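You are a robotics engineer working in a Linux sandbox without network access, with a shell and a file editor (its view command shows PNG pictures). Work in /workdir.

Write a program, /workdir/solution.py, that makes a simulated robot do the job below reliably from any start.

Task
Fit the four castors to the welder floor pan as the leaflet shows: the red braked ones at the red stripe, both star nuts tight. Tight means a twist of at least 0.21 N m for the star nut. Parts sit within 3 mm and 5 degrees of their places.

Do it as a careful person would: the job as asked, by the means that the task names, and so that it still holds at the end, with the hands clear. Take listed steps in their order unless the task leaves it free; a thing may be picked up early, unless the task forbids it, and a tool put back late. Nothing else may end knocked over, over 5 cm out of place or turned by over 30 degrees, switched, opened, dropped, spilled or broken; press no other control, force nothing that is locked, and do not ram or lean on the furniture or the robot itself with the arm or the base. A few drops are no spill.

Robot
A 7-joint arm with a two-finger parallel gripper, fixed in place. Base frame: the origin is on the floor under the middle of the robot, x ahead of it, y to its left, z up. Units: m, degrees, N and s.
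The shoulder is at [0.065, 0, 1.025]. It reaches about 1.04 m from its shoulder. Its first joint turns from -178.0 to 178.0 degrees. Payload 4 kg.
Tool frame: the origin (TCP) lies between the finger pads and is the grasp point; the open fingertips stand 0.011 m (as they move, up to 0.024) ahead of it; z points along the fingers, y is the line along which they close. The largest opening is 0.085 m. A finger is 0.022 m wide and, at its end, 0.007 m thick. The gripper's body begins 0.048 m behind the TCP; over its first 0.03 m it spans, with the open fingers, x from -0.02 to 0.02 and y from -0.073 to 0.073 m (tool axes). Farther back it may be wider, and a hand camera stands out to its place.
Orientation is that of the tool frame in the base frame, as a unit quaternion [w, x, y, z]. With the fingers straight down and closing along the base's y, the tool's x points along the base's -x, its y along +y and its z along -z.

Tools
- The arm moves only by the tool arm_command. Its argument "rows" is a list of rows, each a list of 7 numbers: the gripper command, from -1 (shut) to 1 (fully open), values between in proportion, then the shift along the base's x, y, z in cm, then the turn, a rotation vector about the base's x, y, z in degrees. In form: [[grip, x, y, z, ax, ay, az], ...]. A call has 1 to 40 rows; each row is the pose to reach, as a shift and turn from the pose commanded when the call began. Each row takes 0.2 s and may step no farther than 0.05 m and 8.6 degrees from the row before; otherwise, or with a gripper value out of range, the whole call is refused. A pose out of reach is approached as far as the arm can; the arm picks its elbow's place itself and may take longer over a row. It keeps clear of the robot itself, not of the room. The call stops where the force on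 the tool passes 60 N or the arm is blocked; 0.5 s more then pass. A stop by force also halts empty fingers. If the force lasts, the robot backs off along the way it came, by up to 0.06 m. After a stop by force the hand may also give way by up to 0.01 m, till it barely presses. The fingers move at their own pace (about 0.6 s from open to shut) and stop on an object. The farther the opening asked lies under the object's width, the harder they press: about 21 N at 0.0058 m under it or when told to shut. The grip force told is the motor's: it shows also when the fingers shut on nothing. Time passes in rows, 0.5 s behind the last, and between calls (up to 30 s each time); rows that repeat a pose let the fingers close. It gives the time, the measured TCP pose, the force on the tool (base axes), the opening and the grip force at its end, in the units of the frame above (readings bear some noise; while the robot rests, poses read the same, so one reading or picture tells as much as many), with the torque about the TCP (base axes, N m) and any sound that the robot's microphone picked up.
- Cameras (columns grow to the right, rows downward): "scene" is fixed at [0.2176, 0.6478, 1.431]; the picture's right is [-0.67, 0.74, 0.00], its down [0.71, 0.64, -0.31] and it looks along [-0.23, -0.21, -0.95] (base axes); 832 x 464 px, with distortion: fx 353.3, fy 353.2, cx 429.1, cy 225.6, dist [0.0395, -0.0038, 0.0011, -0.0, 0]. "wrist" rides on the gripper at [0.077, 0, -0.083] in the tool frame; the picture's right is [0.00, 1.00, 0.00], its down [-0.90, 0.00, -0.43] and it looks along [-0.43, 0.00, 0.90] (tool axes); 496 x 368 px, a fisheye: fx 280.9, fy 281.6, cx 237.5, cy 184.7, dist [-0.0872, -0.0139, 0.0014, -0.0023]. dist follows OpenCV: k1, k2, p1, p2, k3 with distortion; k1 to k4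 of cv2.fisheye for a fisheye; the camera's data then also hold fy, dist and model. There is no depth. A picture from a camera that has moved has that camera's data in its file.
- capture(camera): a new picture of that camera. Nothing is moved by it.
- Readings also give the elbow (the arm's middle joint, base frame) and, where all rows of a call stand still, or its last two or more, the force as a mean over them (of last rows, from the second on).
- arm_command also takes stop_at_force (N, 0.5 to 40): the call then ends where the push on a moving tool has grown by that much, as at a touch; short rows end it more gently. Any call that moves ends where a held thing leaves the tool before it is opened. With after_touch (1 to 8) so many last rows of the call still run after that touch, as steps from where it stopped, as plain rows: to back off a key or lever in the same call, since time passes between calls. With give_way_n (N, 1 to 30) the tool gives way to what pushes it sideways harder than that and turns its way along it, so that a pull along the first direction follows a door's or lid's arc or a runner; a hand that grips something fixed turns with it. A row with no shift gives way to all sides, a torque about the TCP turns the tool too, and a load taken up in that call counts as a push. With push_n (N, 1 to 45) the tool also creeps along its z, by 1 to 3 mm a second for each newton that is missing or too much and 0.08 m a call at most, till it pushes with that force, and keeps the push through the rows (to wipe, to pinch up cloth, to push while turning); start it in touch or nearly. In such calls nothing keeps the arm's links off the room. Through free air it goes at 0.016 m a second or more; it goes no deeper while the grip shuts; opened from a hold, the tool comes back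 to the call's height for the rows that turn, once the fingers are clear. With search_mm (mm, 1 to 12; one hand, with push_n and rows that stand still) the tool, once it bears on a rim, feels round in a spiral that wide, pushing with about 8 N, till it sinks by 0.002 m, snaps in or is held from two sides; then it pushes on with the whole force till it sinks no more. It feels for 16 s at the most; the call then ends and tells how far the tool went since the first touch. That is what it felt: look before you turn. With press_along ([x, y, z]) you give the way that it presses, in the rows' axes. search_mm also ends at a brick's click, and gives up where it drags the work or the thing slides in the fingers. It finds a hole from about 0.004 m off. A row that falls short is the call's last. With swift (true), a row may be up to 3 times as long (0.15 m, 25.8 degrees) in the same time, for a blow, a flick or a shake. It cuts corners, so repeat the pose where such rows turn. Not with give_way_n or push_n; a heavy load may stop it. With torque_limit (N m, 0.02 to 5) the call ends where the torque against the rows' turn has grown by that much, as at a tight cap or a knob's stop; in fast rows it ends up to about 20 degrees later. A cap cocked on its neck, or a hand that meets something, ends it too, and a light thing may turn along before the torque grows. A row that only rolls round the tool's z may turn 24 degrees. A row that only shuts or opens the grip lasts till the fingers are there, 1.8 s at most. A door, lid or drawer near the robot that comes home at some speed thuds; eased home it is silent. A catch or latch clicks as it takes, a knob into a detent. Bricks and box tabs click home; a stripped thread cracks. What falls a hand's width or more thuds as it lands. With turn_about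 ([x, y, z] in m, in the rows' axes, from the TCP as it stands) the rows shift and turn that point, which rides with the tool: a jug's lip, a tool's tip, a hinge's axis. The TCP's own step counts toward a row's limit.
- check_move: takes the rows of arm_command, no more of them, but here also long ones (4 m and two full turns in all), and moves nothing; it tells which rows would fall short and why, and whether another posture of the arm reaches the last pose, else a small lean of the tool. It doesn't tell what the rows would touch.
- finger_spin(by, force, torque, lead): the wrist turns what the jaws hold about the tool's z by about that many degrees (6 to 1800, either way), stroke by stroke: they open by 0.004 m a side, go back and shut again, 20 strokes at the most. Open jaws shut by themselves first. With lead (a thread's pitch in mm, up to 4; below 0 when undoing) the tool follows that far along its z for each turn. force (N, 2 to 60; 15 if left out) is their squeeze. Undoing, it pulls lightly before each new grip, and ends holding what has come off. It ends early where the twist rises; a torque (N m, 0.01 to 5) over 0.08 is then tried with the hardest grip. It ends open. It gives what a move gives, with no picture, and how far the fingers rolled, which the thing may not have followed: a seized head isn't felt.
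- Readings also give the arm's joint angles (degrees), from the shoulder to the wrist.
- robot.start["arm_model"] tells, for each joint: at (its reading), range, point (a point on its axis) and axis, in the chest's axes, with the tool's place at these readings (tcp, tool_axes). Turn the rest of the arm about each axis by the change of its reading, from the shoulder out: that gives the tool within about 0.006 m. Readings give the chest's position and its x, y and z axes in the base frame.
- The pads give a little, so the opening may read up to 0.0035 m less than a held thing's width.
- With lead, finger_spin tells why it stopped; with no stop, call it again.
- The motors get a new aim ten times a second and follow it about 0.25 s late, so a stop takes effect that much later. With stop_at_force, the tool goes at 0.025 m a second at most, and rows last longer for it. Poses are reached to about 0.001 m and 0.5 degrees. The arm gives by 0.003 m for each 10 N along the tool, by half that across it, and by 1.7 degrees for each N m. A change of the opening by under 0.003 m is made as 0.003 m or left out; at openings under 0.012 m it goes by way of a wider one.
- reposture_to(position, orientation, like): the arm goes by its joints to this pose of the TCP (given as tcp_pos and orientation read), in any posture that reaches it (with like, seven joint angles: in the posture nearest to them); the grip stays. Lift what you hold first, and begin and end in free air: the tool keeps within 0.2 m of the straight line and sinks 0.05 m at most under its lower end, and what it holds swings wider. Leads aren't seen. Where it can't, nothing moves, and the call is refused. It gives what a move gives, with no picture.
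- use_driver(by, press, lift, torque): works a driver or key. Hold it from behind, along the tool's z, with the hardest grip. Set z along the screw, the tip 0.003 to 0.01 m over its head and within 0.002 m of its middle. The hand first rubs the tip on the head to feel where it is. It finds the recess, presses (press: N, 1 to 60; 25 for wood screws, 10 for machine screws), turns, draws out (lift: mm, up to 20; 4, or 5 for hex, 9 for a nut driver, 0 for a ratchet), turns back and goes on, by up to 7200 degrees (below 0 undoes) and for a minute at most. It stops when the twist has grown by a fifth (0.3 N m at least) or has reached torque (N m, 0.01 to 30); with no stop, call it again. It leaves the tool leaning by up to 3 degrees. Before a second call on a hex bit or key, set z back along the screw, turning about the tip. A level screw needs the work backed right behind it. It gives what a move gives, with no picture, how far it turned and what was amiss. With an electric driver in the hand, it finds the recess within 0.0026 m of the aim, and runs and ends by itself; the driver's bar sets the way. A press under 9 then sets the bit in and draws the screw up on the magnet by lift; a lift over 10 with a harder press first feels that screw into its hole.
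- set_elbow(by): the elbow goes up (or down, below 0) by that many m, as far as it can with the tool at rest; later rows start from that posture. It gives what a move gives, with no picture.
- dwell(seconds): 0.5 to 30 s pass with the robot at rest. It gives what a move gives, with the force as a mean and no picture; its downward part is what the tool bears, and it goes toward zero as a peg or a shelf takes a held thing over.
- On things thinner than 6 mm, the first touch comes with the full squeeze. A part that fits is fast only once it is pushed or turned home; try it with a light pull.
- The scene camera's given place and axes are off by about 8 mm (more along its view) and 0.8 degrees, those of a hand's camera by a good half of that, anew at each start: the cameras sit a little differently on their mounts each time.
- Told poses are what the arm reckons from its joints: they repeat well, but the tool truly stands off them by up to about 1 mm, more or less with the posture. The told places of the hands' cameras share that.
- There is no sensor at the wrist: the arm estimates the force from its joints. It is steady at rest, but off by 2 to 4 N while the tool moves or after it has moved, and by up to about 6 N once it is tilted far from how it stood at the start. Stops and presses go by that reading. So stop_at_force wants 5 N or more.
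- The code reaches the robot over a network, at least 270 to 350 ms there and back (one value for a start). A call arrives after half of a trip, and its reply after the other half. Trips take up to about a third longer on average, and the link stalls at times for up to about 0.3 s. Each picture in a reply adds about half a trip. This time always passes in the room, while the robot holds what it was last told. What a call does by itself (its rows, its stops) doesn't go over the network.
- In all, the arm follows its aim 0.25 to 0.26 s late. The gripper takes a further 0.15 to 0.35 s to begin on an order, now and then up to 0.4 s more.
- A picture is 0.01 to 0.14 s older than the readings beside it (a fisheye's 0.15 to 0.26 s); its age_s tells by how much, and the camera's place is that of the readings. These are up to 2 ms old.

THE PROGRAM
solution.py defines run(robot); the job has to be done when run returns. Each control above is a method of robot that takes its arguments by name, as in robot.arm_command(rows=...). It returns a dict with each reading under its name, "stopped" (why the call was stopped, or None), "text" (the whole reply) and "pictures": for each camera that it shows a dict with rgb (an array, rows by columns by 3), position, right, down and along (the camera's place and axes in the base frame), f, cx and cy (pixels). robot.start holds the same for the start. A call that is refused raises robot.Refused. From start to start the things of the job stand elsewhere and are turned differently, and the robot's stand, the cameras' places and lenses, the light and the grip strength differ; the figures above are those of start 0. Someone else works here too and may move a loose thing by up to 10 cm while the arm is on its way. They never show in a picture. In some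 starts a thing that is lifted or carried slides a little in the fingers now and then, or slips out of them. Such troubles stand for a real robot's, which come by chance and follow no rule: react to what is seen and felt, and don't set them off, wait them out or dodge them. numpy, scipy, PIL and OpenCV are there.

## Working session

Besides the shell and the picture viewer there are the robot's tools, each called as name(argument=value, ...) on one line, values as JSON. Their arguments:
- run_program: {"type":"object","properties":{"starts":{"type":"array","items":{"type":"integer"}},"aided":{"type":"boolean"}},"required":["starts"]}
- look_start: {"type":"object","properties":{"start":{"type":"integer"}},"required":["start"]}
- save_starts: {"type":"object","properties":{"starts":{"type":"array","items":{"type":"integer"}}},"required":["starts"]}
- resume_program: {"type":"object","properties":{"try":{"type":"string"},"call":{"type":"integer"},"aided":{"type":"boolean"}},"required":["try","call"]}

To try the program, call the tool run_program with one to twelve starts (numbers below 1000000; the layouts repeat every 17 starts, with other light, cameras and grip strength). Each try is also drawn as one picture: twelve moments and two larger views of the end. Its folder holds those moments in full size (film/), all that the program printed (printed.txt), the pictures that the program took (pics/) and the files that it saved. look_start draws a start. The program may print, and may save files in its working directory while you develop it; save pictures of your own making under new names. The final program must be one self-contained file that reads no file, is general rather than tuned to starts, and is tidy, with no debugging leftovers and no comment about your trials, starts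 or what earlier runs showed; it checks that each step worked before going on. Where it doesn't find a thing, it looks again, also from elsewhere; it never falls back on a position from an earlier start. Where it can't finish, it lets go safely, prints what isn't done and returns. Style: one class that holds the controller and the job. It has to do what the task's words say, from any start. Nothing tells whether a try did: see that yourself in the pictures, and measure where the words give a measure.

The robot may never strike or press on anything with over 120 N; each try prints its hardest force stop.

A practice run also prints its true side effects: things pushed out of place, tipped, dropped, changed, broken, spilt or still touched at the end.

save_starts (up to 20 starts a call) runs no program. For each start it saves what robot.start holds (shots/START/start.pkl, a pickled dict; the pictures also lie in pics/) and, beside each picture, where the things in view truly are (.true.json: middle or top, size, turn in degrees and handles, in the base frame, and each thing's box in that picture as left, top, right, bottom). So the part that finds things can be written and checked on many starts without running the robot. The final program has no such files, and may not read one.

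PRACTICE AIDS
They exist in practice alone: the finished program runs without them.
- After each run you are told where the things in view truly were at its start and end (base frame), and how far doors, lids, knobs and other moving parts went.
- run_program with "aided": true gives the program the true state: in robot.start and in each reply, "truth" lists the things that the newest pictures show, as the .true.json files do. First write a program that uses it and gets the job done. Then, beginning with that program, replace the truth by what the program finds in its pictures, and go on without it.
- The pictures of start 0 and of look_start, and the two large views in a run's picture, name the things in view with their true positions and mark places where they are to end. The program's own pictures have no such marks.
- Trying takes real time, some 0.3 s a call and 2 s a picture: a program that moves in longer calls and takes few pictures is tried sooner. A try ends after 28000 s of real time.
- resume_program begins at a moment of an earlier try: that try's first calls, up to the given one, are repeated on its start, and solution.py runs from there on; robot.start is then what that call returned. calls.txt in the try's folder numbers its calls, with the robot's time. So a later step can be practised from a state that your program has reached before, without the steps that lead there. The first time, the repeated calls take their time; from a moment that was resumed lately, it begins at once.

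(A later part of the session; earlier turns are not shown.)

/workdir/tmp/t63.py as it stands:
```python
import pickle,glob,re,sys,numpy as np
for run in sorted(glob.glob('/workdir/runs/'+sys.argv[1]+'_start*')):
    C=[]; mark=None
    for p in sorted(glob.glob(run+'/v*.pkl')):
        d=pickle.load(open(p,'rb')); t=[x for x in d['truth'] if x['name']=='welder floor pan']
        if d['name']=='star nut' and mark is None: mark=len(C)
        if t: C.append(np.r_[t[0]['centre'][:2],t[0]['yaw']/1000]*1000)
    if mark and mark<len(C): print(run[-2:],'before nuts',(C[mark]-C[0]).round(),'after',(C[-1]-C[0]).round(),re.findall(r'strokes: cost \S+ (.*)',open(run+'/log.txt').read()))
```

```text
truly, at the start (base frame, m): welder floor pan middle [0.399, 0.557, 0.756], turned -48.0 degrees; braked castor middle [0.519, 0.277, 0.732], turned -17.0 degrees; braked castor middle [0.188, 0.602, 0.732], turned 142.0 degrees; clamp bar middle [0.083, 0.63, 0.739], turned -155.0 degrees; wide washer middle [0.236, 0.427, 0.746], turned -37.0 degrees; plain castor middle [0.234, 0.717, 0.732], turned -23.0 degrees; plain castor middle [0.669, 0.506, 0.732], turned -23.0 degrees; clamp bar middle [0.429, 0.19, 0.739], turned 81.0 degrees; wide washer middle [0.282, 0.392, 0.746], turned -37.0 degrees; star nut middle [0.158, 0.49, 0.736], turned -52.0 degrees; star nut middle [0.426, 0.344, 0.736], turned -155.0 degrees; braked castor wheel middle [0.532, 0.273, 0.771], turned to -0.0 degrees (shut 0.0, open 360.0); braked castor fork middle [0.523, 0.276, 0.752], turned to 0.0 degrees (shut 0.0, open 360.0); washer rest middle [0.259, 0.409, 0.737], turned -37.0 degrees; plain castor wheel middle [0.682, 0.5, 0.771], turned to -0.0 degrees (shut 0.0, open 360.0); plain castor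 fork middle [0.673, 0.504, 0.752], turned to 0.0 degrees (shut 0.0, open 360.0)
truly, at the end (base frame, m): welder floor pan middle [0.4, 0.558, 0.756], turned -48.0 degrees; braked castor middle [0.39, 0.669, 0.752], turned 41.0 degrees; braked castor middle [0.291, 0.582, 0.752], turned -138.0 degrees; clamp bar middle [0.46, 0.49, 0.76], turned 133.0 degrees; plain castor middle [0.411, 0.447, 0.752], turned -138.0 degrees; plain castor middle [0.509, 0.535, 0.752], turned 42.0 degrees; clamp bar middle [0.34, 0.626, 0.76], turned 133.0 degrees; star nut middle [0.341, 0.625, 0.778], turned -71.0 degrees; star nut middle [0.46, 0.491, 0.778], turned -170.0 degrees; braked castor wheel middle [0.281, 0.573, 0.791], turned to -0.8 degrees (shut 0.0, open 360.0); braked castor fork middle [0.288, 0.579, 0.772], turned to -0.2 degrees (shut 0.0, open 360.0); braked castor wheel middle [0.401, 0.678, 0.791], turned to -0.8 degrees (shut 0.0, open 360.0); braked castor pedal middle [0.266, 0.559, 0.762], turned to -0.0 degrees (shut 0.0, open 24.0); braked castor fork middle [0.394, 0.672, 0.772], turned to -0.8 degrees (shut 0.0, open 360.0); braked castor pedal middle [0.416, 0.691, 0.762], turned to -0.0 degrees (shut 0.0, open 24.0); plain castor wheel middle [0.4, 0.438, 0.791], turned to -2.0 degrees (shut 0.0, open 360.0)
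truly, parts that move: braked castor wheel turns from 0 (shut) to 360 (open) degrees: -0 at the start, -0.7 to 0.2 on the way, -0.7 at the end; braked castor fork turns from 0 (shut) to 360 (open) degrees: 0 at the start, -1.2 to 0.4 on the way, -0.1 at the end; plain castor wheel turns from 0 (shut) to 360 (open) degrees: -0 at the start, -2 to 0.1 on the way, -2 at the end; plain castor fork turns from 0 (shut) to 360 (open) degrees: 0 at the start, -0.3 to 0.9 on the way, -0.2 at the end; braked castor wheel turns from 0 (shut) to 360 (open) degrees: -0 at the start, -0 to -0 on the way, -0 at the end; braked castor fork turns from 0 (shut) to 360 (open) degrees: 0 at the start, 0 to 0 on the way, 0 at the end; braked castor wheel turns from 0 (shut) to 360 (open) degrees: -0 at the start, -0 to -0 on the way, -0 at the end; braked castor fork turns from 0 (shut) to 360 (open) degrees: 0 at the start, 0 to 0 on the way, 0 at the end
SETBACK 342 the arm did not get through (stopped in row 6: t | DONE

start 67: the program ran to its end; ended at 1751 s after 764 calls; force stops 0; side effects: none; picture: runs/034_start67/film.png
truly, at the start (base frame, m): welder floor pan middle [0.404, 0.449, 0.756], turned 43.0 degrees; braked castor middle [0.432, 0.25, 0.732], turned 164.0 degrees; braked castor middle [0.215, 0.597, 0.732], turned -118.0 degrees; clamp bar middle [0.053, 0.538, 0.739], turned 64.0 degrees; wide washer middle [0.168, 0.411, 0.746], turned -31.0 degrees; plain castor middle [0.257, 0.732, 0.732], turned -131.0 degrees; plain castor middle [0.609, 0.363, 0.732], turned -164.0 degrees; clamp bar middle [0.497, 0.164, 0.739], turned -75.0 degrees; wide washer middle [0.218, 0.382, 0.746], turned -31.0 degrees; star nut middle [0.082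, 0.419, 0.736], turned 68.0 degrees; star nut middle [0.285, 0.169, 0.736], turned -149.0 degrees; washer rest middle [0.193, 0.397, 0.737], turned -31.0 degrees; braked castor wheel middle [0.208, 0.585, 0.771], turned to -0.0 degrees (shut 0.0, open 360.0); braked castor pedal middle [0.199, 0.567, 0.742], turned to -0.0 degrees (shut 0.0, open 24.0); braked castor fork middle [0.212, 0.593, 0.752], turned to 0.0 degrees (shut 0.0, open 360.0); braked castor wheel middle [0.418, 0.253, 0.771], turned to -0.0 degrees (shut 0.0, open 360.0)
truly, at the end (base frame, m): welder floor pan middle [0.402, 0.447, 0.756], turned 43.0 degrees; braked castor middle [0.291, 0.434, 0.752], turned 133.0 degrees; braked castor middle [0.38, 0.337, 0.752], turned -47.0 degrees; clamp bar middle [0.468, 0.508, 0.76], turned 44.0 degrees; plain castor middle [0.424, 0.556, 0.752], turned 133.0 degrees; plain castor middle [0.512, 0.459, 0.752], turned -47.0 degrees; clamp bar middle [0.335, 0.386, 0.76], turned -136.0 degrees; star nut middle [0.336, 0.386, 0.778], turned -3.0 degrees; star nut middle [0.468, 0.508, 0.778], turned -96.0 degrees; plain castor wheel middle [0.522, 0.449, 0.791], turned to -2.1 degrees (shut 0.0, open 360.0); plain castor wheel middle [0.414, 0.566, 0.791], turned to -0.7 degrees (shut 0.0, open 360.0); plain castor fork middle [0.516, 0.456, 0.772], turned to 1.5 degrees (shut 0.0, open 360.0); plain castor fork middle [0.42, 0.56, 0.772], turned to -0.1 degrees (shut 0.0, open 360.0); castor base leaflet middle [0.547, 0.686, 0.863], turned -44.0 degrees; braked castor wheel middle [0.39, 0.327, 0.791], turned to 0.5 degrees (shut 0.0, open 360.0); braked castor wheel middle [0.282, 0.444, 0.791], turned to -1.1 degrees (shut 0.0, open 360.0)
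truly, parts that move: braked castor wheel turns from 0 (shut) to 360 (open) degrees: -0 at the start, -0 to -0 on the way, -0 at the end; braked castor pedal turns from 0 (shut) to 24 (open) degrees: -0 at the start, -0 to -0 on the way, -0 at the end; braked castor fork turns from 0 (shut) to 360 (open) degrees: 0 at the start, -0.4 to 0.6 on the way, 0.6 at the end; braked castor wheel turns from 0 (shut) to 360 (open) degrees: -0 at the start, -0 to -0 on the way, -0 at the end; braked castor wheel turns from 0 (shut) to 360 (open) degrees: -0 at the start, -0.6 to 0.6 on the way, 0.5 at the end; plain castor wheel turns from 0 (shut) to 360 (open) degrees: -0 at the start, -2 to -0 on the way, -2 at the end; plain castor fork turns from 0 (shut) to 360 (open) degrees: 0 at the start, -0.7 to 2.3 on the way, 1.7 at the end; braked castor wheel turns from 0 (shut) to 360 (open) degrees: -0 at the start, -0 to -0 on the way, -0 at the end
SETBACK 462 the clamp bar does not sit in its place | SETBACK 862 no washer can be reached | DONE

start 60: the program ran to its end; ended at 1456 s after 646 calls; force stops 0; side effects: none; picture: runs/034_start60/film.png
truly, at the start (base frame, m): welder floor pan middle [0.415, 0.612, 0.756], turned -53.0 degrees; braked castor middle [0.46, 0.349, 0.732], turned -17.0 degrees; braked castor middle [0.211, 0.704, 0.732], turned 137.0 degrees; clamp bar middle [0.078, 0.683, 0.739], turned 81.0 degrees; wide washer middle [0.245, 0.483, 0.746], turned -61.0 degrees; plain castor middle [0.226, 0.808, 0.732], turned -53.0 degrees; plain castor middle [0.666, 0.46, 0.732], turned 49.0 degrees; clamp bar middle [0.587, 0.416, 0.739], turned 25.0 degrees; wide washer middle [0.273, 0.432, 0.746], turned -61.0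 degrees; star nut middle [0.212, 0.606, 0.736], turned -143.0 degrees; star nut middle [0.354, 0.407, 0.736], turned -23.0 degrees; washer rest middle [0.259, 0.458, 0.737], turned -61.0 degrees; braked castor wheel middle [0.201, 0.714, 0.771], turned to -0.0 degrees (shut 0.0, open 360.0); braked castor fork middle [0.207, 0.707, 0.752], turned to 0.0 degrees (shut 0.0, open 360.0); braked castor pedal middle [0.186, 0.727, 0.742], turned to -0.0 degrees (shut 0.0, open 24.0); brass outlet guide middle [0.052, 0.77, 0.746], turned 45.0 degrees
truly, at the end (base frame, m): welder floor pan middle [0.415, 0.611, 0.756], turned -53.0 degrees; braked castor middle [0.309, 0.644, 0.752], turned -143.0 degrees; braked castor middle [0.415, 0.722, 0.752], turned 37.0 degrees; clamp bar middle [0.361, 0.683, 0.76], turned -52.0 degrees; plain castor middle [0.416, 0.5, 0.752], turned -143.0 degrees; plain castor middle [0.522, 0.578, 0.752], turned 37.0 degrees; clamp bar middle [0.469, 0.538, 0.76], turned -52.0 degrees; star nut middle [0.362, 0.683, 0.778], turned 72.0 degrees; star nut middle [0.469, 0.539, 0.778], turned -29.0 degrees; braked castor wheel middle [0.298, 0.636, 0.791], turned to -0.4 degrees (shut 0.0, open 360.0); braked castor fork middle [0.305, 0.641, 0.772], turned to -0.2 degrees (shut 0.0, open 360.0); braked castor wheel middle [0.426, 0.731, 0.791], turned to -1.0 degrees (shut 0.0, open 360.0); braked castor fork middle [0.419, 0.725, 0.772], turned to -0.2 degrees (shut 0.0, open 360.0); braked castor pedal middle [0.281, 0.624, 0.762], turned to -0.0 degrees (shut 0.0, open 24.0); plain castor wheel middle [0.405, 0.491, 0.791], turned to -2.8 degrees (shut 0.0, open 360.0); plain castor fork middle [0.412, 0.497, 0.772], turned to 0.0 degrees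 (shut 0.0, open 360.0)
truly, parts that move: braked castor wheel turns from 0 (shut) to 360 (open) degrees: -0 at the start, -0.3 to 0.3 on the way, -0.1 at the end; braked castor fork turns from 0 (shut) to 360 (open) degrees: 0 at the start, -0.7 to 0.4 on the way, -0.2 at the end; braked castor pedal turns from 0 (shut) to 24 (open) degrees: -0 at the start, -0 to -0 on the way, -0 at the end; braked castor wheel turns from 0 (shut) to 360 (open) degrees: -0 at the start, -0 to -0 on the way, -0 at the end; braked castor fork turns from 0 (shut) to 360 (open) degrees: 0 at the start, 0 to 0 on the way, 0 at the end; braked castor wheel turns from 0 (shut) to 360 (open) degrees: -0 at the start, -0 to -0 on the way, -0 at the end; braked castor fork turns from 0 (shut) to 360 (open) degrees: 0 at the start, 0 to 0 on the way, 0 at the end; plain castor wheel turns from 0 (shut) to 360 (open) degrees: -0 at the start, -2.8 to 0.1 on the way, -2.8 at the end
SETBACK 654 the fingers missed the star nut | DONE

start 66: the program ran to its end; ended at 1424 s after 613 calls; force stops 0; side effects: none; picture: runs/034_start66/film.png
truly, at the start (base frame, m): welder floor pan middle [0.354, 0.534, 0.756], turned -46.0 degrees; braked castor middle [0.489, 0.307, 0.732], turned 21.0 degrees; braked castor middle [0.206, 0.771, 0.732], turned 153.0 degrees; clamp bar middle [0.103, 0.621, 0.739], turned -80.0 degrees; wide washer middle [0.243, 0.403, 0.746], turned -62.0 degrees; plain castor middle [0.29, 0.814, 0.732], turned 140.0 degrees; plain castor middle [0.535, 0.416, 0.732], turned -168.0 degrees; clamp bar middle [0.456, 0.233, 0.739], turned 41.0 degrees; wide washer middle [0.27, 0.352, 0.746], turned -62.0 degrees; star nut middle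 [0.101, 0.501, 0.736], turned -123.0 degrees; star nut middle [0.363, 0.282, 0.736], turned -27.0 degrees; braked castor wheel middle [0.502, 0.312, 0.771], turned to -0.0 degrees (shut 0.0, open 360.0); braked castor fork middle [0.494, 0.309, 0.752], turned to 0.0 degrees (shut 0.0, open 360.0); braked castor pedal middle [0.521, 0.319, 0.742], turned to -0.0 degrees (shut 0.0, open 24.0); plain castor wheel middle [0.521, 0.413, 0.771], turned to -0.0 degrees (shut 0.0, open 360.0); plain castor fork middle [0.53, 0.415, 0.752], turned to 0.0 degrees (shut 0.0, open 360.0)
truly, at the end (base frame, m): welder floor pan middle [0.354, 0.534, 0.756], turned -47.0 degrees; braked castor middle [0.34, 0.644, 0.752], turned 43.0 degrees; braked castor middle [0.244, 0.554, 0.752], turned -136.0 degrees; clamp bar middle [0.292, 0.599, 0.76], turned -45.0 degrees; plain castor middle [0.464, 0.514, 0.752], turned 44.0 degrees; plain castor middle [0.368, 0.423, 0.752], turned -136.0 degrees; clamp bar middle [0.416, 0.469, 0.76], turned 134.0 degrees; star nut middle [0.416, 0.468, 0.778], turned -134.0 degrees; star nut middle [0.292, 0.599, 0.778], turned -37.0 degrees; plain castor wheel middle [0.358, 0.413, 0.791], turned to -0.5 degrees (shut 0.0, open 360.0); plain castor wheel middle [0.474, 0.524, 0.791], turned to -0.4 degrees (shut 0.0, open 360.0); plain castor fork middle [0.364, 0.42, 0.772], turned to -0.1 degrees (shut 0.0, open 360.0); plain castor fork middle [0.467, 0.517, 0.772], turned to 1.1 degrees (shut 0.0, open 360.0); braked castor wheel middle [0.35, 0.654, 0.791], turned to -1.0 degrees (shut 0.0, open 360.0); braked castor wheel middle [0.234, 0.544, 0.791], turned to -114.5 degrees (shut 0.0, open 360.0); braked castor fork middle [0.343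, 0.648, 0.772], turned to 1.0 degrees (shut 0.0, open 360.0)
truly, parts that move: braked castor wheel turns from 0 (shut) to 360 (open) degrees: -0 at the start, -115 to 14.8 on the way, -114.5 at the end; braked castor fork turns from 0 (shut) to 360 (open) degrees: 0 at the start, -0.3 to 1 on the way, 1 at the end; braked castor pedal turns from 0 (shut) to 24 (open) degrees: -0 at the start, -0 to -0 on the way, -0 at the end; plain castor wheel turns from 0 (shut) to 360 (open) degrees: -0 at the start, -0.6 to 22 on the way, -0.6 at the end; plain castor fork turns from 0 (shut) to 360 (open) degrees: 0 at the start, -0.5 to 0.1 on the way, -0.1 at the end; braked castor fork turns from 0 (shut) to 360 (open) degrees: -0 at the start, -0 to -0 on the way, -0 at the end; braked castor fork turns from 0 (shut) to 360 (open) degrees: -0.2 at the start, -0.2 to 0.4 on the way, 0.4 at the end; braked castor fork turns from 0 (shut) to 360 (open) degrees: -0 at the start, -0 to -0 on the way, -0 at the end
DONE

start 68: the program ran to its end; ended at 1365 s after 603 calls; force stops 0; side effects: none; picture: runs/034_start68/film.png
truly, at the start (base frame, m): welder floor pan middle [0.388, 0.551, 0.756], turned -45.0 degrees; braked castor middle [0.461, 0.359, 0.732], turned 81.0 degrees; braked castor middle [0.162, 0.685, 0.732], turned 103.0 degrees; clamp bar middle [0.06, 0.649, 0.739], turned 19.0 degrees; wide washer middle [0.267, 0.418, 0.746], turned -42.0 degrees; plain castor middle [0.255, 0.704, 0.732], turned -146.0 degrees; plain castor middle [0.578, 0.386, 0.732], turned -19.0 degrees; clamp bar middle [0.382, 0.256, 0.739], turned -171.0 degrees; wide washer middle [0.311, 0.38, 0.746], turned -42.0 degrees; star nut middle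 [0.12, 0.563, 0.736], turned 61.0 degrees; star nut middle [0.271, 0.324, 0.736], turned -121.0 degrees; braked castor wheel middle [0.159, 0.699, 0.771], turned to -0.0 degrees (shut 0.0, open 360.0); washer rest middle [0.289, 0.399, 0.737], turned -42.0 degrees; braked castor fork middle [0.161, 0.69, 0.752], turned to 0.0 degrees (shut 0.0, open 360.0); plain castor wheel middle [0.243, 0.696, 0.771], turned to -0.0 degrees (shut 0.0, open 360.0); braked castor pedal middle [0.154, 0.719, 0.742], turned to -0.0 degrees (shut 0.0, open 24.0)
truly, at the end (base frame, m): welder floor pan middle [0.388, 0.55, 0.756], turned -46.0 degrees; braked castor middle [0.372, 0.661, 0.752], turned 44.0 degrees; braked castor middle [0.278, 0.568, 0.752], turned -136.0 degrees; clamp bar middle [0.325, 0.615, 0.76], turned -44.0 degrees; plain castor middle [0.404, 0.44, 0.752], turned -136.0 degrees; plain castor middle [0.498, 0.532, 0.752], turned 45.0 degrees; clamp bar middle [0.451, 0.486, 0.76], turned 136.0 degrees; star nut middle [0.325, 0.614, 0.778], turned 71.0 degrees; star nut middle [0.451, 0.486, 0.778], turned -114.0 degrees; plain castor wheel middle [0.508, 0.542, 0.791], turned to -0.8 degrees (shut 0.0, open 360.0); plain castor wheel middle [0.394, 0.43, 0.791], turned to -0.9 degrees (shut 0.0, open 360.0); plain castor fork middle [0.502, 0.536, 0.772], turned to 0.6 degrees (shut 0.0, open 360.0); plain castor fork middle [0.4, 0.436, 0.772], turned to -0.1 degrees (shut 0.0, open 360.0); braked castor wheel middle [0.382, 0.67, 0.791], turned to -2.0 degrees (shut 0.0, open 360.0); braked castor wheel middle [0.267, 0.558, 0.791], turned to -99.8 degrees (shut 0.0, open 360.0); braked castor fork middle [0.375, 0.664, 0.772], turned to 0.4 degrees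 (shut 0.0, open 360.0)
truly, parts that move: braked castor wheel turns from 0 (shut) to 360 (open) degrees: -0 at the start, -101.4 to 16.5 on the way, -2 at the end; braked castor fork turns from 0 (shut) to 360 (open) degrees: 0 at the start, -1.6 to 0.5 on the way, 0.4 at the end; plain castor wheel turns from 0 (shut) to 360 (open) degrees: -0 at the start, -0.4 to 0.4 on the way, -0.4 at the end; braked castor pedal turns from 0 (shut) to 24 (open) degrees: -0 at the start, -0 to -0 on the way, -0 at the end; plain castor fork turns from 0 (shut) to 360 (open) degrees: 0 at the start, -0.2 to 0.8 on the way, 0 at the end; braked castor fork turns from 0 (shut) to 360 (open) degrees: 0 at the start, 0 to 0 on the way, 0 at the end; braked castor fork turns from 0 (shut) to 360 (open) degrees: 0 at the start, 0 to 0.5 on the way, 0.5 at the end; braked castor fork turns from 0 (shut) to 360 (open) degrees: 0 at the start, 0 to 0 on the way, 0 at the end
DONE

start 72: the program ran to its end; ended at 1345 s after 588 calls; force stops 0; side effects: none; picture: runs/034_start72/film.png
truly, at the start (base frame, m): welder floor pan middle [0.409, 0.453, 0.756], turned -47.0 degrees; braked castor middle [0.545, 0.271, 0.732], turned -121.0 degrees; braked castor middle [0.257, 0.571, 0.732], turned -72.0 degrees; clamp bar middle [0.078, 0.581, 0.739], turned 122.0 degrees; wide washer middle [0.356, 0.292, 0.746], turned -50.0 degrees; plain castor middle [0.215, 0.648, 0.732], turned -47.0 degrees; plain castor middle [0.61, 0.385, 0.732], turned -54.0 degrees; clamp bar middle [0.531, 0.13, 0.739], turned 167.0 degrees; wide washer middle [0.393, 0.248, 0.746], turned -50.0 degrees; star nut middle [0.197, 0.514, 0.736], turned -93.0 degrees;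 star nut middle [0.416, 0.167, 0.736], turned -35.0 degrees; braked castor wheel middle [0.261, 0.558, 0.771], turned to -0.0 degrees (shut 0.0, open 360.0); washer rest middle [0.375, 0.27, 0.737], turned -50.0 degrees; braked castor pedal middle [0.267, 0.538, 0.742], turned to -0.0 degrees (shut 0.0, open 24.0); braked castor fork middle [0.258, 0.566, 0.752], turned to 0.0 degrees (shut 0.0, open 360.0); plain castor wheel middle [0.224, 0.637, 0.771], turned to -0.0 degrees (shut 0.0, open 360.0)
truly, at the end (base frame, m): welder floor pan middle [0.408, 0.453, 0.756], turned -47.0 degrees; braked castor middle [0.299, 0.474, 0.752], turned -137.0 degrees; braked castor middle [0.396, 0.564, 0.752], turned 43.0 degrees; clamp bar middle [0.346, 0.519, 0.76], turned 134.0 degrees; plain castor middle [0.421, 0.342, 0.752], turned -137.0 degrees; plain castor middle [0.518, 0.432, 0.752], turned 43.0 degrees; clamp bar middle [0.469, 0.386, 0.76], turned 134.0 degrees; star nut middle [0.469, 0.387, 0.778], turned -106.0 degrees; star nut middle [0.347, 0.519, 0.778], turned -45.0 degrees; plain castor wheel middle [0.41, 0.333, 0.791], turned to -0.3 degrees (shut 0.0, open 360.0); plain castor wheel middle [0.528, 0.441, 0.791], turned to -1.1 degrees (shut 0.0, open 360.0); plain castor fork middle [0.417, 0.339, 0.772], turned to -0.0 degrees (shut 0.0, open 360.0); plain castor fork middle [0.521, 0.435, 0.772], turned to -0.6 degrees (shut 0.0, open 360.0); braked castor wheel middle [0.289, 0.465, 0.791], turned to -0.4 degrees (shut 0.0, open 360.0); braked castor wheel middle [0.406, 0.573, 0.791], turned to -0.7 degrees (shut 0.0, open 360.0); washer rest middle [0.375, 0.27, 0.737], turned -50.0 degrees
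truly, parts that move: braked castor wheel turns from 0 (shut) to 360 (open) degrees: -0 at the start, -0.7 to -0 on the way, -0.4 at the end; braked castor pedal turns from 0 (shut) to 24 (open) degrees: -0 at the start, -0 to -0 on the way, -0 at the end; braked castor fork turns from 0 (shut) to 360 (open) degrees: 0 at the start, -0.1 to 0.6 on the way, 0.3 at the end; plain castor wheel turns from 0 (shut) to 360 (open) degrees: -0 at the start, -0.4 to 0.2 on the way, -0.4 at the end; braked castor wheel turns from 0 (shut) to 360 (open) degrees: -0 at the start, -0 to -0 on the way, -0 at the end; braked castor wheel turns from 0 (shut) to 360 (open) degrees: -0 at the start, -0 to -0 on the way, -0 at the end; plain castor fork turns from 0 (shut) to 360 (open) degrees: 0 at the start, -0.1 to 0.1 on the way, -0 at the end; braked castor pedal turns from 0 (shut) to 24 (open) degrees: -0 at the start, -0 to -0 on the way, -0 at the end
DONE

start 73: the program ran to its end; ended at 1496 s after 646 calls; force stops 0; side effects: none; picture: runs/034_start73/film.png
truly, at the start (base frame, m): welder floor pan middle [0.357, 0.544, 0.756], turned 15.0 degrees; braked castor middle [0.446, 0.265, 0.732], turned 64.0 degrees; braked castor middle [0.094, 0.632, 0.732], turned 16.0 degrees; clamp bar middle [0.188, 0.8, 0.739], turned -43.0 degrees; wide washer middle [0.156, 0.423, 0.746], turned -48.0 degrees; plain castor middle [0.216, 0.687, 0.732], turned 48.0 degrees; plain castor middle [0.474, 0.378, 0.732], turned -107.0 degrees; clamp bar middle [0.542, 0.257, 0.739], turned 133.0 degrees; wide washer middle [0.195, 0.38, 0.746], turned -48.0 degrees; star nut middle [0.07, 0.527, 0.736], turned -130.0 degrees; star nut middle [0.344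, 0.206, 0.736], turned 4.0 degrees; braked castor wheel middle [0.452, 0.278, 0.771], turned to -0.0 degrees (shut 0.0, open 360.0); plain castor wheel middle [0.47, 0.365, 0.771], turned to -0.0 degrees (shut 0.0, open 360.0); braked castor fork middle [0.448, 0.27, 0.752], turned to 0.0 degrees (shut 0.0, open 360.0); braked castor pedal middle [0.461, 0.296, 0.742], turned to -0.0 degrees (shut 0.0, open 24.0); plain castor fork middle [0.473, 0.373, 0.752], turned to 0.0 degrees (shut 0.0, open 360.0)
truly, at the end (base frame, m): welder floor pan middle [0.357, 0.545, 0.756], turned 15.0 degrees; braked castor middle [0.252, 0.584, 0.752], turned 105.0 degrees; braked castor middle [0.288, 0.457, 0.752], turned -75.0 degrees; clamp bar middle [0.27, 0.521, 0.76], turned 17.0 degrees; plain castor middle [0.426, 0.632, 0.752], turned 105.0 degrees; plain castor middle [0.461, 0.505, 0.752], turned -75.0 degrees; clamp bar middle [0.443, 0.568, 0.76], turned -163.0 degrees; star nut middle [0.444, 0.569, 0.778], turned 161.0 degrees; star nut middle [0.27, 0.521, 0.778], turned 75.0 degrees; plain castor wheel middle [0.464, 0.492, 0.791], turned to -0.6 degrees (shut 0.0, open 360.0); plain castor fork middle [0.462, 0.5, 0.772], turned to -0.6 degrees (shut 0.0, open 360.0); plain castor wheel middle [0.422, 0.646, 0.791], turned to -0.1 degrees (shut 0.0, open 360.0); plain castor fork middle [0.424, 0.637, 0.772], turned to -0.3 degrees (shut 0.0, open 360.0); braked castor wheel middle [0.291, 0.444, 0.791], turned to -0.6 degrees (shut 0.0, open 360.0); braked castor fork middle [0.289, 0.453, 0.772], turned to -0.0 degrees (shut 0.0, open 360.0); braked castor wheel middle [0.248, 0.598, 0.791], turned to -0.2 degrees (shut 0.0, open 360.0)
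truly, parts that move: braked castor wheel turns from 0 (shut) to 360 (open) degrees: -0 at the start, -0.6 to 0.1 on the way, -0.6 at the end; plain castor wheel turns from 0 (shut) to 360 (open) degrees: -0 at the start, -0.6 to 0.1 on the way, -0.6 at the end; braked castor fork turns from 0 (shut) to 360 (open) degrees: 0 at the start, -0.3 to 0.6 on the way, -0 at the end; braked castor pedal turns from 0 (shut) to 24 (open) degrees: -0 at the start, -0 to -0 on the way, -0 at the end; plain castor fork turns from 0 (shut) to 360 (open) degrees: 0 at the start, -0.6 to 0 on the way, -0.6 at the end; plain castor wheel turns from 0 (shut) to 360 (open) degrees: -0 at the start, -0 to -0 on the way, -0 at the end; plain castor fork turns from 0 (shut) to 360 (open) degrees: 0 at the start, 0 to 0 on the way, 0 at the end; plain castor wheel turns from 0 (shut) to 360 (open) degrees: -0 at the start, -0 to -0 on the way, -0 at the end
SETBACK 58 the pan was not found | SETBACK 1064 the star nut is not where it was | DONE

start 74: the program ran to its end; ended at 1677 s after 736 calls; force stops 0; side effects: none; picture: runs/034_start74/film.png
truly, at the start (base frame, m): welder floor pan middle [0.364, 0.478, 0.756], turned 132.0 degrees; braked castor middle [0.503, 0.299, 0.732], turned -166.0 degrees; braked castor middle [0.216, 0.626, 0.732], turned 174.0 degrees; clamp bar middle [0.187, 0.454, 0.739], turned 55.0 degrees; wide washer middle [0.22, 0.374, 0.746], turned -45.0 degrees; plain castor middle [0.29, 0.769, 0.732], turned 98.0 degrees; plain castor middle [0.629, 0.364, 0.732], turned 155.0 degrees; clamp bar middle [0.384, 0.235, 0.739], turned -80.0 degrees; wide washer middle [0.261, 0.333, 0.746], turned -45.0 degrees; star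 nut middle [0.142, 0.405, 0.736], turned -27.0 degrees; star nut middle [0.326, 0.297, 0.736], turned 37.0 degrees; washer rest middle [0.24, 0.354, 0.737], turned -45.0 degrees; braked castor wheel middle [0.489, 0.295, 0.771], turned to -0.0 degrees (shut 0.0, open 360.0); braked castor pedal middle [0.469, 0.291, 0.742], turned to -0.0 degrees (shut 0.0, open 24.0); braked castor fork middle [0.498, 0.297, 0.752], turned to 0.0 degrees (shut 0.0, open 360.0); braked castor wheel middle [0.202, 0.628, 0.771], turned to -0.0 degrees (shut 0.0, open 360.0)
truly, at the end (base frame, m): welder floor pan middle [0.364, 0.482, 0.756], turned 132.0 degrees; braked castor middle [0.376, 0.372, 0.752], turned -138.0 degrees; braked castor middle [0.473, 0.46, 0.752], turned 42.0 degrees; clamp bar middle [0.305, 0.549, 0.76], turned 134.0 degrees; plain castor middle [0.353, 0.593, 0.752], turned 42.0 degrees; plain castor middle [0.255, 0.505, 0.752], turned -138.0 degrees; clamp bar middle [0.424, 0.416, 0.76], turned -46.0 degrees; star nut middle [0.425, 0.416, 0.778], turned -117.0 degrees; star nut middle [0.304, 0.549, 0.778], turned -40.0 degrees; plain castor wheel middle [0.245, 0.496, 0.791], turned to -0.9 degrees (shut 0.0, open 360.0); plain castor wheel middle [0.364, 0.603, 0.791], turned to -1.1 degrees (shut 0.0, open 360.0); plain castor fork middle [0.252, 0.502, 0.772], turned to 0.5 degrees (shut 0.0, open 360.0); plain castor fork middle [0.357, 0.597, 0.772], turned to -0.0 degrees (shut 0.0, open 360.0); braked castor wheel middle [0.365, 0.363, 0.791], turned to 63.6 degrees (shut 0.0, open 360.0); braked castor wheel middle [0.484, 0.469, 0.791], turned to 0.3 degrees (shut 0.0, open 360.0); braked castor fork middle [0.372, 0.369, 0.772], turned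 to -4.2 degrees (shut 0.0, open 360.0)
truly, parts that move: braked castor wheel turns from 0 (shut) to 360 (open) degrees: -0 at the start, -0 to -0 on the way, -0 at the end; braked castor pedal turns from 0 (shut) to 24 (open) degrees: -0 at the start, -0 to -0 on the way, -0 at the end; braked castor fork turns from 0 (shut) to 360 (open) degrees: 0 at the start, -23.7 to 0.2 on the way, -4.2 at the end; braked castor wheel turns from 0 (shut) to 360 (open) degrees: -0 at the start, -0 to -0 on the way, -0 at the end; braked castor wheel turns from 0 (shut) to 360 (open) degrees: -0 at the start, -0.3 to 65 on the way, 63.6 at the end; plain castor wheel turns from 0 (shut) to 360 (open) degrees: -0 at the start, -0.7 to 0.1 on the way, -0.7 at the end; plain castor fork turns from 0 (shut) to 360 (open) degrees: 0 at the start, -0.4 to 0.5 on the way, 0.5 at the end; braked castor wheel turns from 0 (shut) to 360 (open) degrees: 65 at the start, 65 to 65 on the way, 65 at the end
SETBACK 97 the arm did not get through (stopped in row 5: th | SETBACK 553 the clamp bar does not sit in its place | DONE

start 75: the program ran to its end; ended at 1829 s after 797 calls; force stops 0; side effects: none; picture: runs/034_start75/film.png
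truly, at the start (base frame, m): welder floor pan middle [0.402, 0.552, 0.756], turned -41.0 degrees; braked castor middle [0.433, 0.284, 0.732], turned 28.0 degrees; braked castor middle [0.16, 0.558, 0.732], turned -87.0 degrees; clamp bar middle [0.117, 0.665, 0.739], turned 97.0 degrees; wide washer middle [0.243, 0.421, 0.746], turned -50.0 degrees; plain castor middle [0.238, 0.725, 0.732], turned -79.0 degrees; plain castor middle [0.542, 0.379, 0.732], turned -16.0 degrees; clamp bar middle [0.328, 0.291, 0.739], turned -133.0 degrees; wide washer middle [0.281, 0.377, 0.746], turned -50.0 degrees; star nut middle [0.213, 0.498, 0.736], turned 6.0 degrees; star nut middle [0.482, 0.335, 0.736], turned 160.0 degrees; braked castor wheel middle [0.161, 0.544, 0.771], turned to -0.0 degrees (shut 0.0, open 360.0); braked castor fork middle [0.161, 0.553, 0.752], turned to 0.0 degrees (shut 0.0, open 360.0); braked castor pedal middle [0.162, 0.524, 0.742], turned to -0.0 degrees (shut 0.0, open 24.0); washer rest middle [0.262, 0.399, 0.737], turned -50.0 degrees; plain castor wheel middle [0.24, 0.711, 0.771], turned to -0.0 degrees (shut 0.0, open 360.0)
truly, at the end (base frame, m): welder floor pan middle [0.398, 0.592, 0.756], turned -38.0 degrees; braked castor middle [0.367, 0.699, 0.752], turned 52.0 degrees; braked castor middle [0.287, 0.595, 0.752], turned -128.0 degrees; clamp bar middle [0.469, 0.538, 0.76], turned 144.0 degrees; plain castor middle [0.509, 0.589, 0.752], turned 53.0 degrees; plain castor middle [0.428, 0.485, 0.752], turned -128.0 degrees; clamp bar middle [0.327, 0.648, 0.76], turned 144.0 degrees; star nut middle [0.327, 0.648, 0.778], turned -55.0 degrees; star nut middle [0.469, 0.537, 0.778], turned 159.0 degrees; braked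 castor wheel middle [0.278, 0.584, 0.791], turned to -1.5 degrees (shut 0.0, open 360.0); braked castor fork middle [0.283, 0.591, 0.772], turned to -0.0 degrees (shut 0.0, open 360.0); braked castor pedal middle [0.265, 0.568, 0.762], turned to -0.0 degrees (shut 0.0, open 24.0); braked castor wheel middle [0.376, 0.71, 0.791], turned to -1.6 degrees (shut 0.0, open 360.0); braked castor fork middle [0.37, 0.703, 0.772], turned to -1.6 degrees (shut 0.0, open 360.0); plain castor wheel middle [0.419, 0.475, 0.791], turned to -5.3 degrees (shut 0.0, open 360.0); braked castor pedal middle [0.389, 0.726, 0.762], turned to -0.0 degrees (shut 0.0, open 24.0)
truly, parts that move: braked castor wheel turns from 0 (shut) to 360 (open) degrees: -0 at the start, -1.5 to -0 on the way, -1.5 at the end; braked castor fork turns from 0 (shut) to 360 (open) degrees: 0 at the start, -1.2 to 0.4 on the way, -0.4 at the end; braked castor pedal turns from 0 (shut) to 24 (open) degrees: -0 at the start, -0 to -0 on the way, -0 at the end; plain castor wheel turns from 0 (shut) to 360 (open) degrees: -0 at the start, -6.7 to 15.7 on the way, -5.3 at the end; plain castor fork turns from 0 (shut) to 360 (open) degrees: 0 at the start, -19.4 to 4.3 on the way, -4.9 at the end; plain castor wheel turns from 0 (shut) to 360 (open) degrees: -0 at the start, -0 to -0 on the way, -0 at the end; plain castor wheel turns from 0 (shut) to 360 (open) degrees: -0 at the start, -0 to -0 on the way, -0 at the end; braked castor wheel turns from 0 (shut) to 360 (open) degrees: -0 at the start, -0 to -0 on the way, -0 at the end
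SETBACK 200 the arm did not get through (stopped in row 7: t | SETBACK 273 the plain castor is not where it was | SETBACK 397 the plain castor is not where it was | SETBACK 588 the pan is not where it was | DONE
```

```bash
cd /workdir && ls && wc -l src/*.py && cat build.sh && cat src/z_dev.py && python tmp/t63.py 034
```

```text
base.py
build.sh
lib.py
pics
runs
shots
solution.py
src
start0
tmp
   655 src/a_head.py
   318 src/b_ctrl.py
   673 src/c_job.py
    72 src/z_dev.py
   120 src/z_exp.py
   123 src/z_exp2.py
    31 src/z_exp3.py
  1992 total
cd /workdir && (cat src/a_head.py src/b_ctrl.py src/c_job.py src/${1:-z_dev}.py) > solution.py && python -c "import solution"


class Spy:
    def __init__(self, robot):
        self._r, self.truth = robot, None

    def __getattr__(self, name):
        thing = getattr(self._r, name)
        if name in ("start", "Refused"):
            return thing

        def call(**args):
            reply = thing(**args)
            if name == "capture":
                self.truth = reply.get("truth")
            if reply.get("stopped") and "changed by as much" not in reply["stopped"]:
                print("  stop:", round(reply["time_s"]), reply["stopped"][:110])
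            sounds = [l for l in reply["text"].split("\n") if "sound" in l or "heard" in l]
            if sounds:
                print("  sound:", round(reply.get("time_s", 0)), sounds)
            return reply
        return call


class Dev(CastorFitter):
    count = 0

    def log(self, what, view, name, pose, score, share, count, was):
        import pickle
        d = np.linalg.inv(was) @ pose
        d_world = (pose[:3, 3] - was[:3, 3]) / MM
        Dev.count += 1
        t = self.robot.truth
        t = (t["things"] if isinstance(t, dict) else t) or []
        true_name, dz = {"pan": ("welder floor pan", .0265), "washer": ("wide washer", .001), "clamp bar": (name, .0085),
                         "star nut": (name, .0065)}.get(name, (name, .0025))
        near = sorted((x for x in t if x["name"] == true_name), key=lambda x: np.linalg.norm(x["centre"] - pose[:3, 3]))
        err = f"err {((pose[:3, 3] + dz * UP - near[0]['centre']) / MM).round(1)}" if near else ""
        print(f"  {Dev.count} t{self.reply['time_s']:.0f} {what} {name[:6]} sc {score:.3f} sh {share:.2f} n {count} d {d_world.round(1)} {yaw_of(d):.1f} {err}")
        pickle.dump(dict(what=what, name=name, pose=pose, was=was, mount=self.mount, pan=self.pan, truth=t,
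                         view={k: v for k, v in vars(view).items() if k not in ("maps", "light", "clear")}),
                    open(f"v{Dev.count:03d}.pkl", "wb"))

    def inspected(self, name, views, score, pose, askew):
        import pickle
        Dev.count += 1
        t = self.robot.truth
        t = (t["things"] if isinstance(t, dict) else t) or []
        heart = heart_of(MODELS[name], pose)
        near = sorted((x for x in t if x["name"] == name + " wheel" * (name in CASTORS)), key=lambda x: np.linalg.norm(x["centre"] - heart))
        body = sorted((x for x in t if x["name"] == name), key=lambda x: np.linalg.norm(x["centre"] - heart))
        err = f"err {((heart - near[0]['centre']) / MM).round(1)} true tilt {body[0]['tilt'] if body else None}" if near else ""
        print(f"INSPECT {Dev.count} t{self.reply['time_s']:.0f} {name[:6]} sc {score:.2f} askew {askew} tilt {tilt_of(pose):.0f} foot {(foot_of(MODELS[name], pose) - self.bench) / MM:.0f} {err}")
        pickle.dump(dict(name=name, pose=pose, mount=self.mount, pan=self.pan, bench=self.bench, truth=t, fitted=self.fitted, loose=self.loose,
                         views=[{k: v for k, v in vars(w).items() if k not in ("maps", "light", "clear")} for w in views]), open(f"insp{Dev.count:03d}.pkl", "wb"))

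    def take_stock(self, views):
        import pickle
        pickle.dump(dict(mount=self.mount, pan=self.pan, truth=self.robot.truth, fitted=self.fitted, loose=self.loose, misses=self.misses, last_held=self.last_held, views=[{k: v for k, v in vars(w).items()
                    if k not in ("maps", "light", "clear")} for w in views]), open(f"survey{Dev.count or ''}.pkl", "wb"))
        super().take_stock(views)
        print("stock", Dev.count, [(p.name[:6], round(getattr(p, "score", 0), 2)) for p in self.loose])


def run(robot):
    import contextlib, traceback
    with open("log.txt", "w", buffering=1) as out, contextlib.redirect_stdout(out):
        try:
            Dev(Spy(robot)).work()
        except Exception:
            print("CRASH", traceback.format_exc())
    print(" | ".join(l.strip()[:60] for l in open("log.txt") if l.startswith(("SETBACK", "CRASH", "DONE", "NOT")))[:300])
20 before nuts [0. 0. 0.] after [0. 0. 0.] ['lean 0 twist 0', 'lean 0 twist 0']
60 before nuts [0. 0. 0.] after [ 0. -1.  0.] ['lean 0 twist 0', 'lean 15 twist -15']
62 before nuts [0. 0. 0.] after [ 1. -1.  0.] ['lean 0 twist 38', 'lean 0 twist 38']
64 before nuts [1. 1. 0.] after [1. 1. 0.] ['lean 0 twist 0', 'lean 0 twist 0']
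66 before nuts [0. 0. 0.] after [ 0.  0. -1.] ['lean 0 twist 0', 'lean 0 twist -23']
67 before nuts [-2. -2.  0.] after [-2. -2.  0.] ['lean 0 twist 45', 'lean 0 twist 60']
68 before nuts [0. 0. 0.] after [ 0. -1. -1.] ['lean 0 twist 0', 'lean 0 twist 0']
71 before nuts [0. 0. 0.] after [-1.  0.  0.] ['lean 0 twist 0', 'lean 15 twist -22']
72 before nuts [0. 0. 0.] after [-1.  0.  0.] ['lean 0 twist 0', 'lean 0 twist -15']
73 before nuts [-1.  0.  0.] after [0. 1. 0.] ['lean 0 twist 37', 'lean 0 twist 22']
74 before nuts [1. 4. 0.] after [0. 4. 0.] ['lean 0 twist 0', 'lean 0 twist 0']
75 before nuts [-3. 40.  3.] after [-4. 40.  3.] ['lean 0 twist 0', 'lean 0 twist -45']
```

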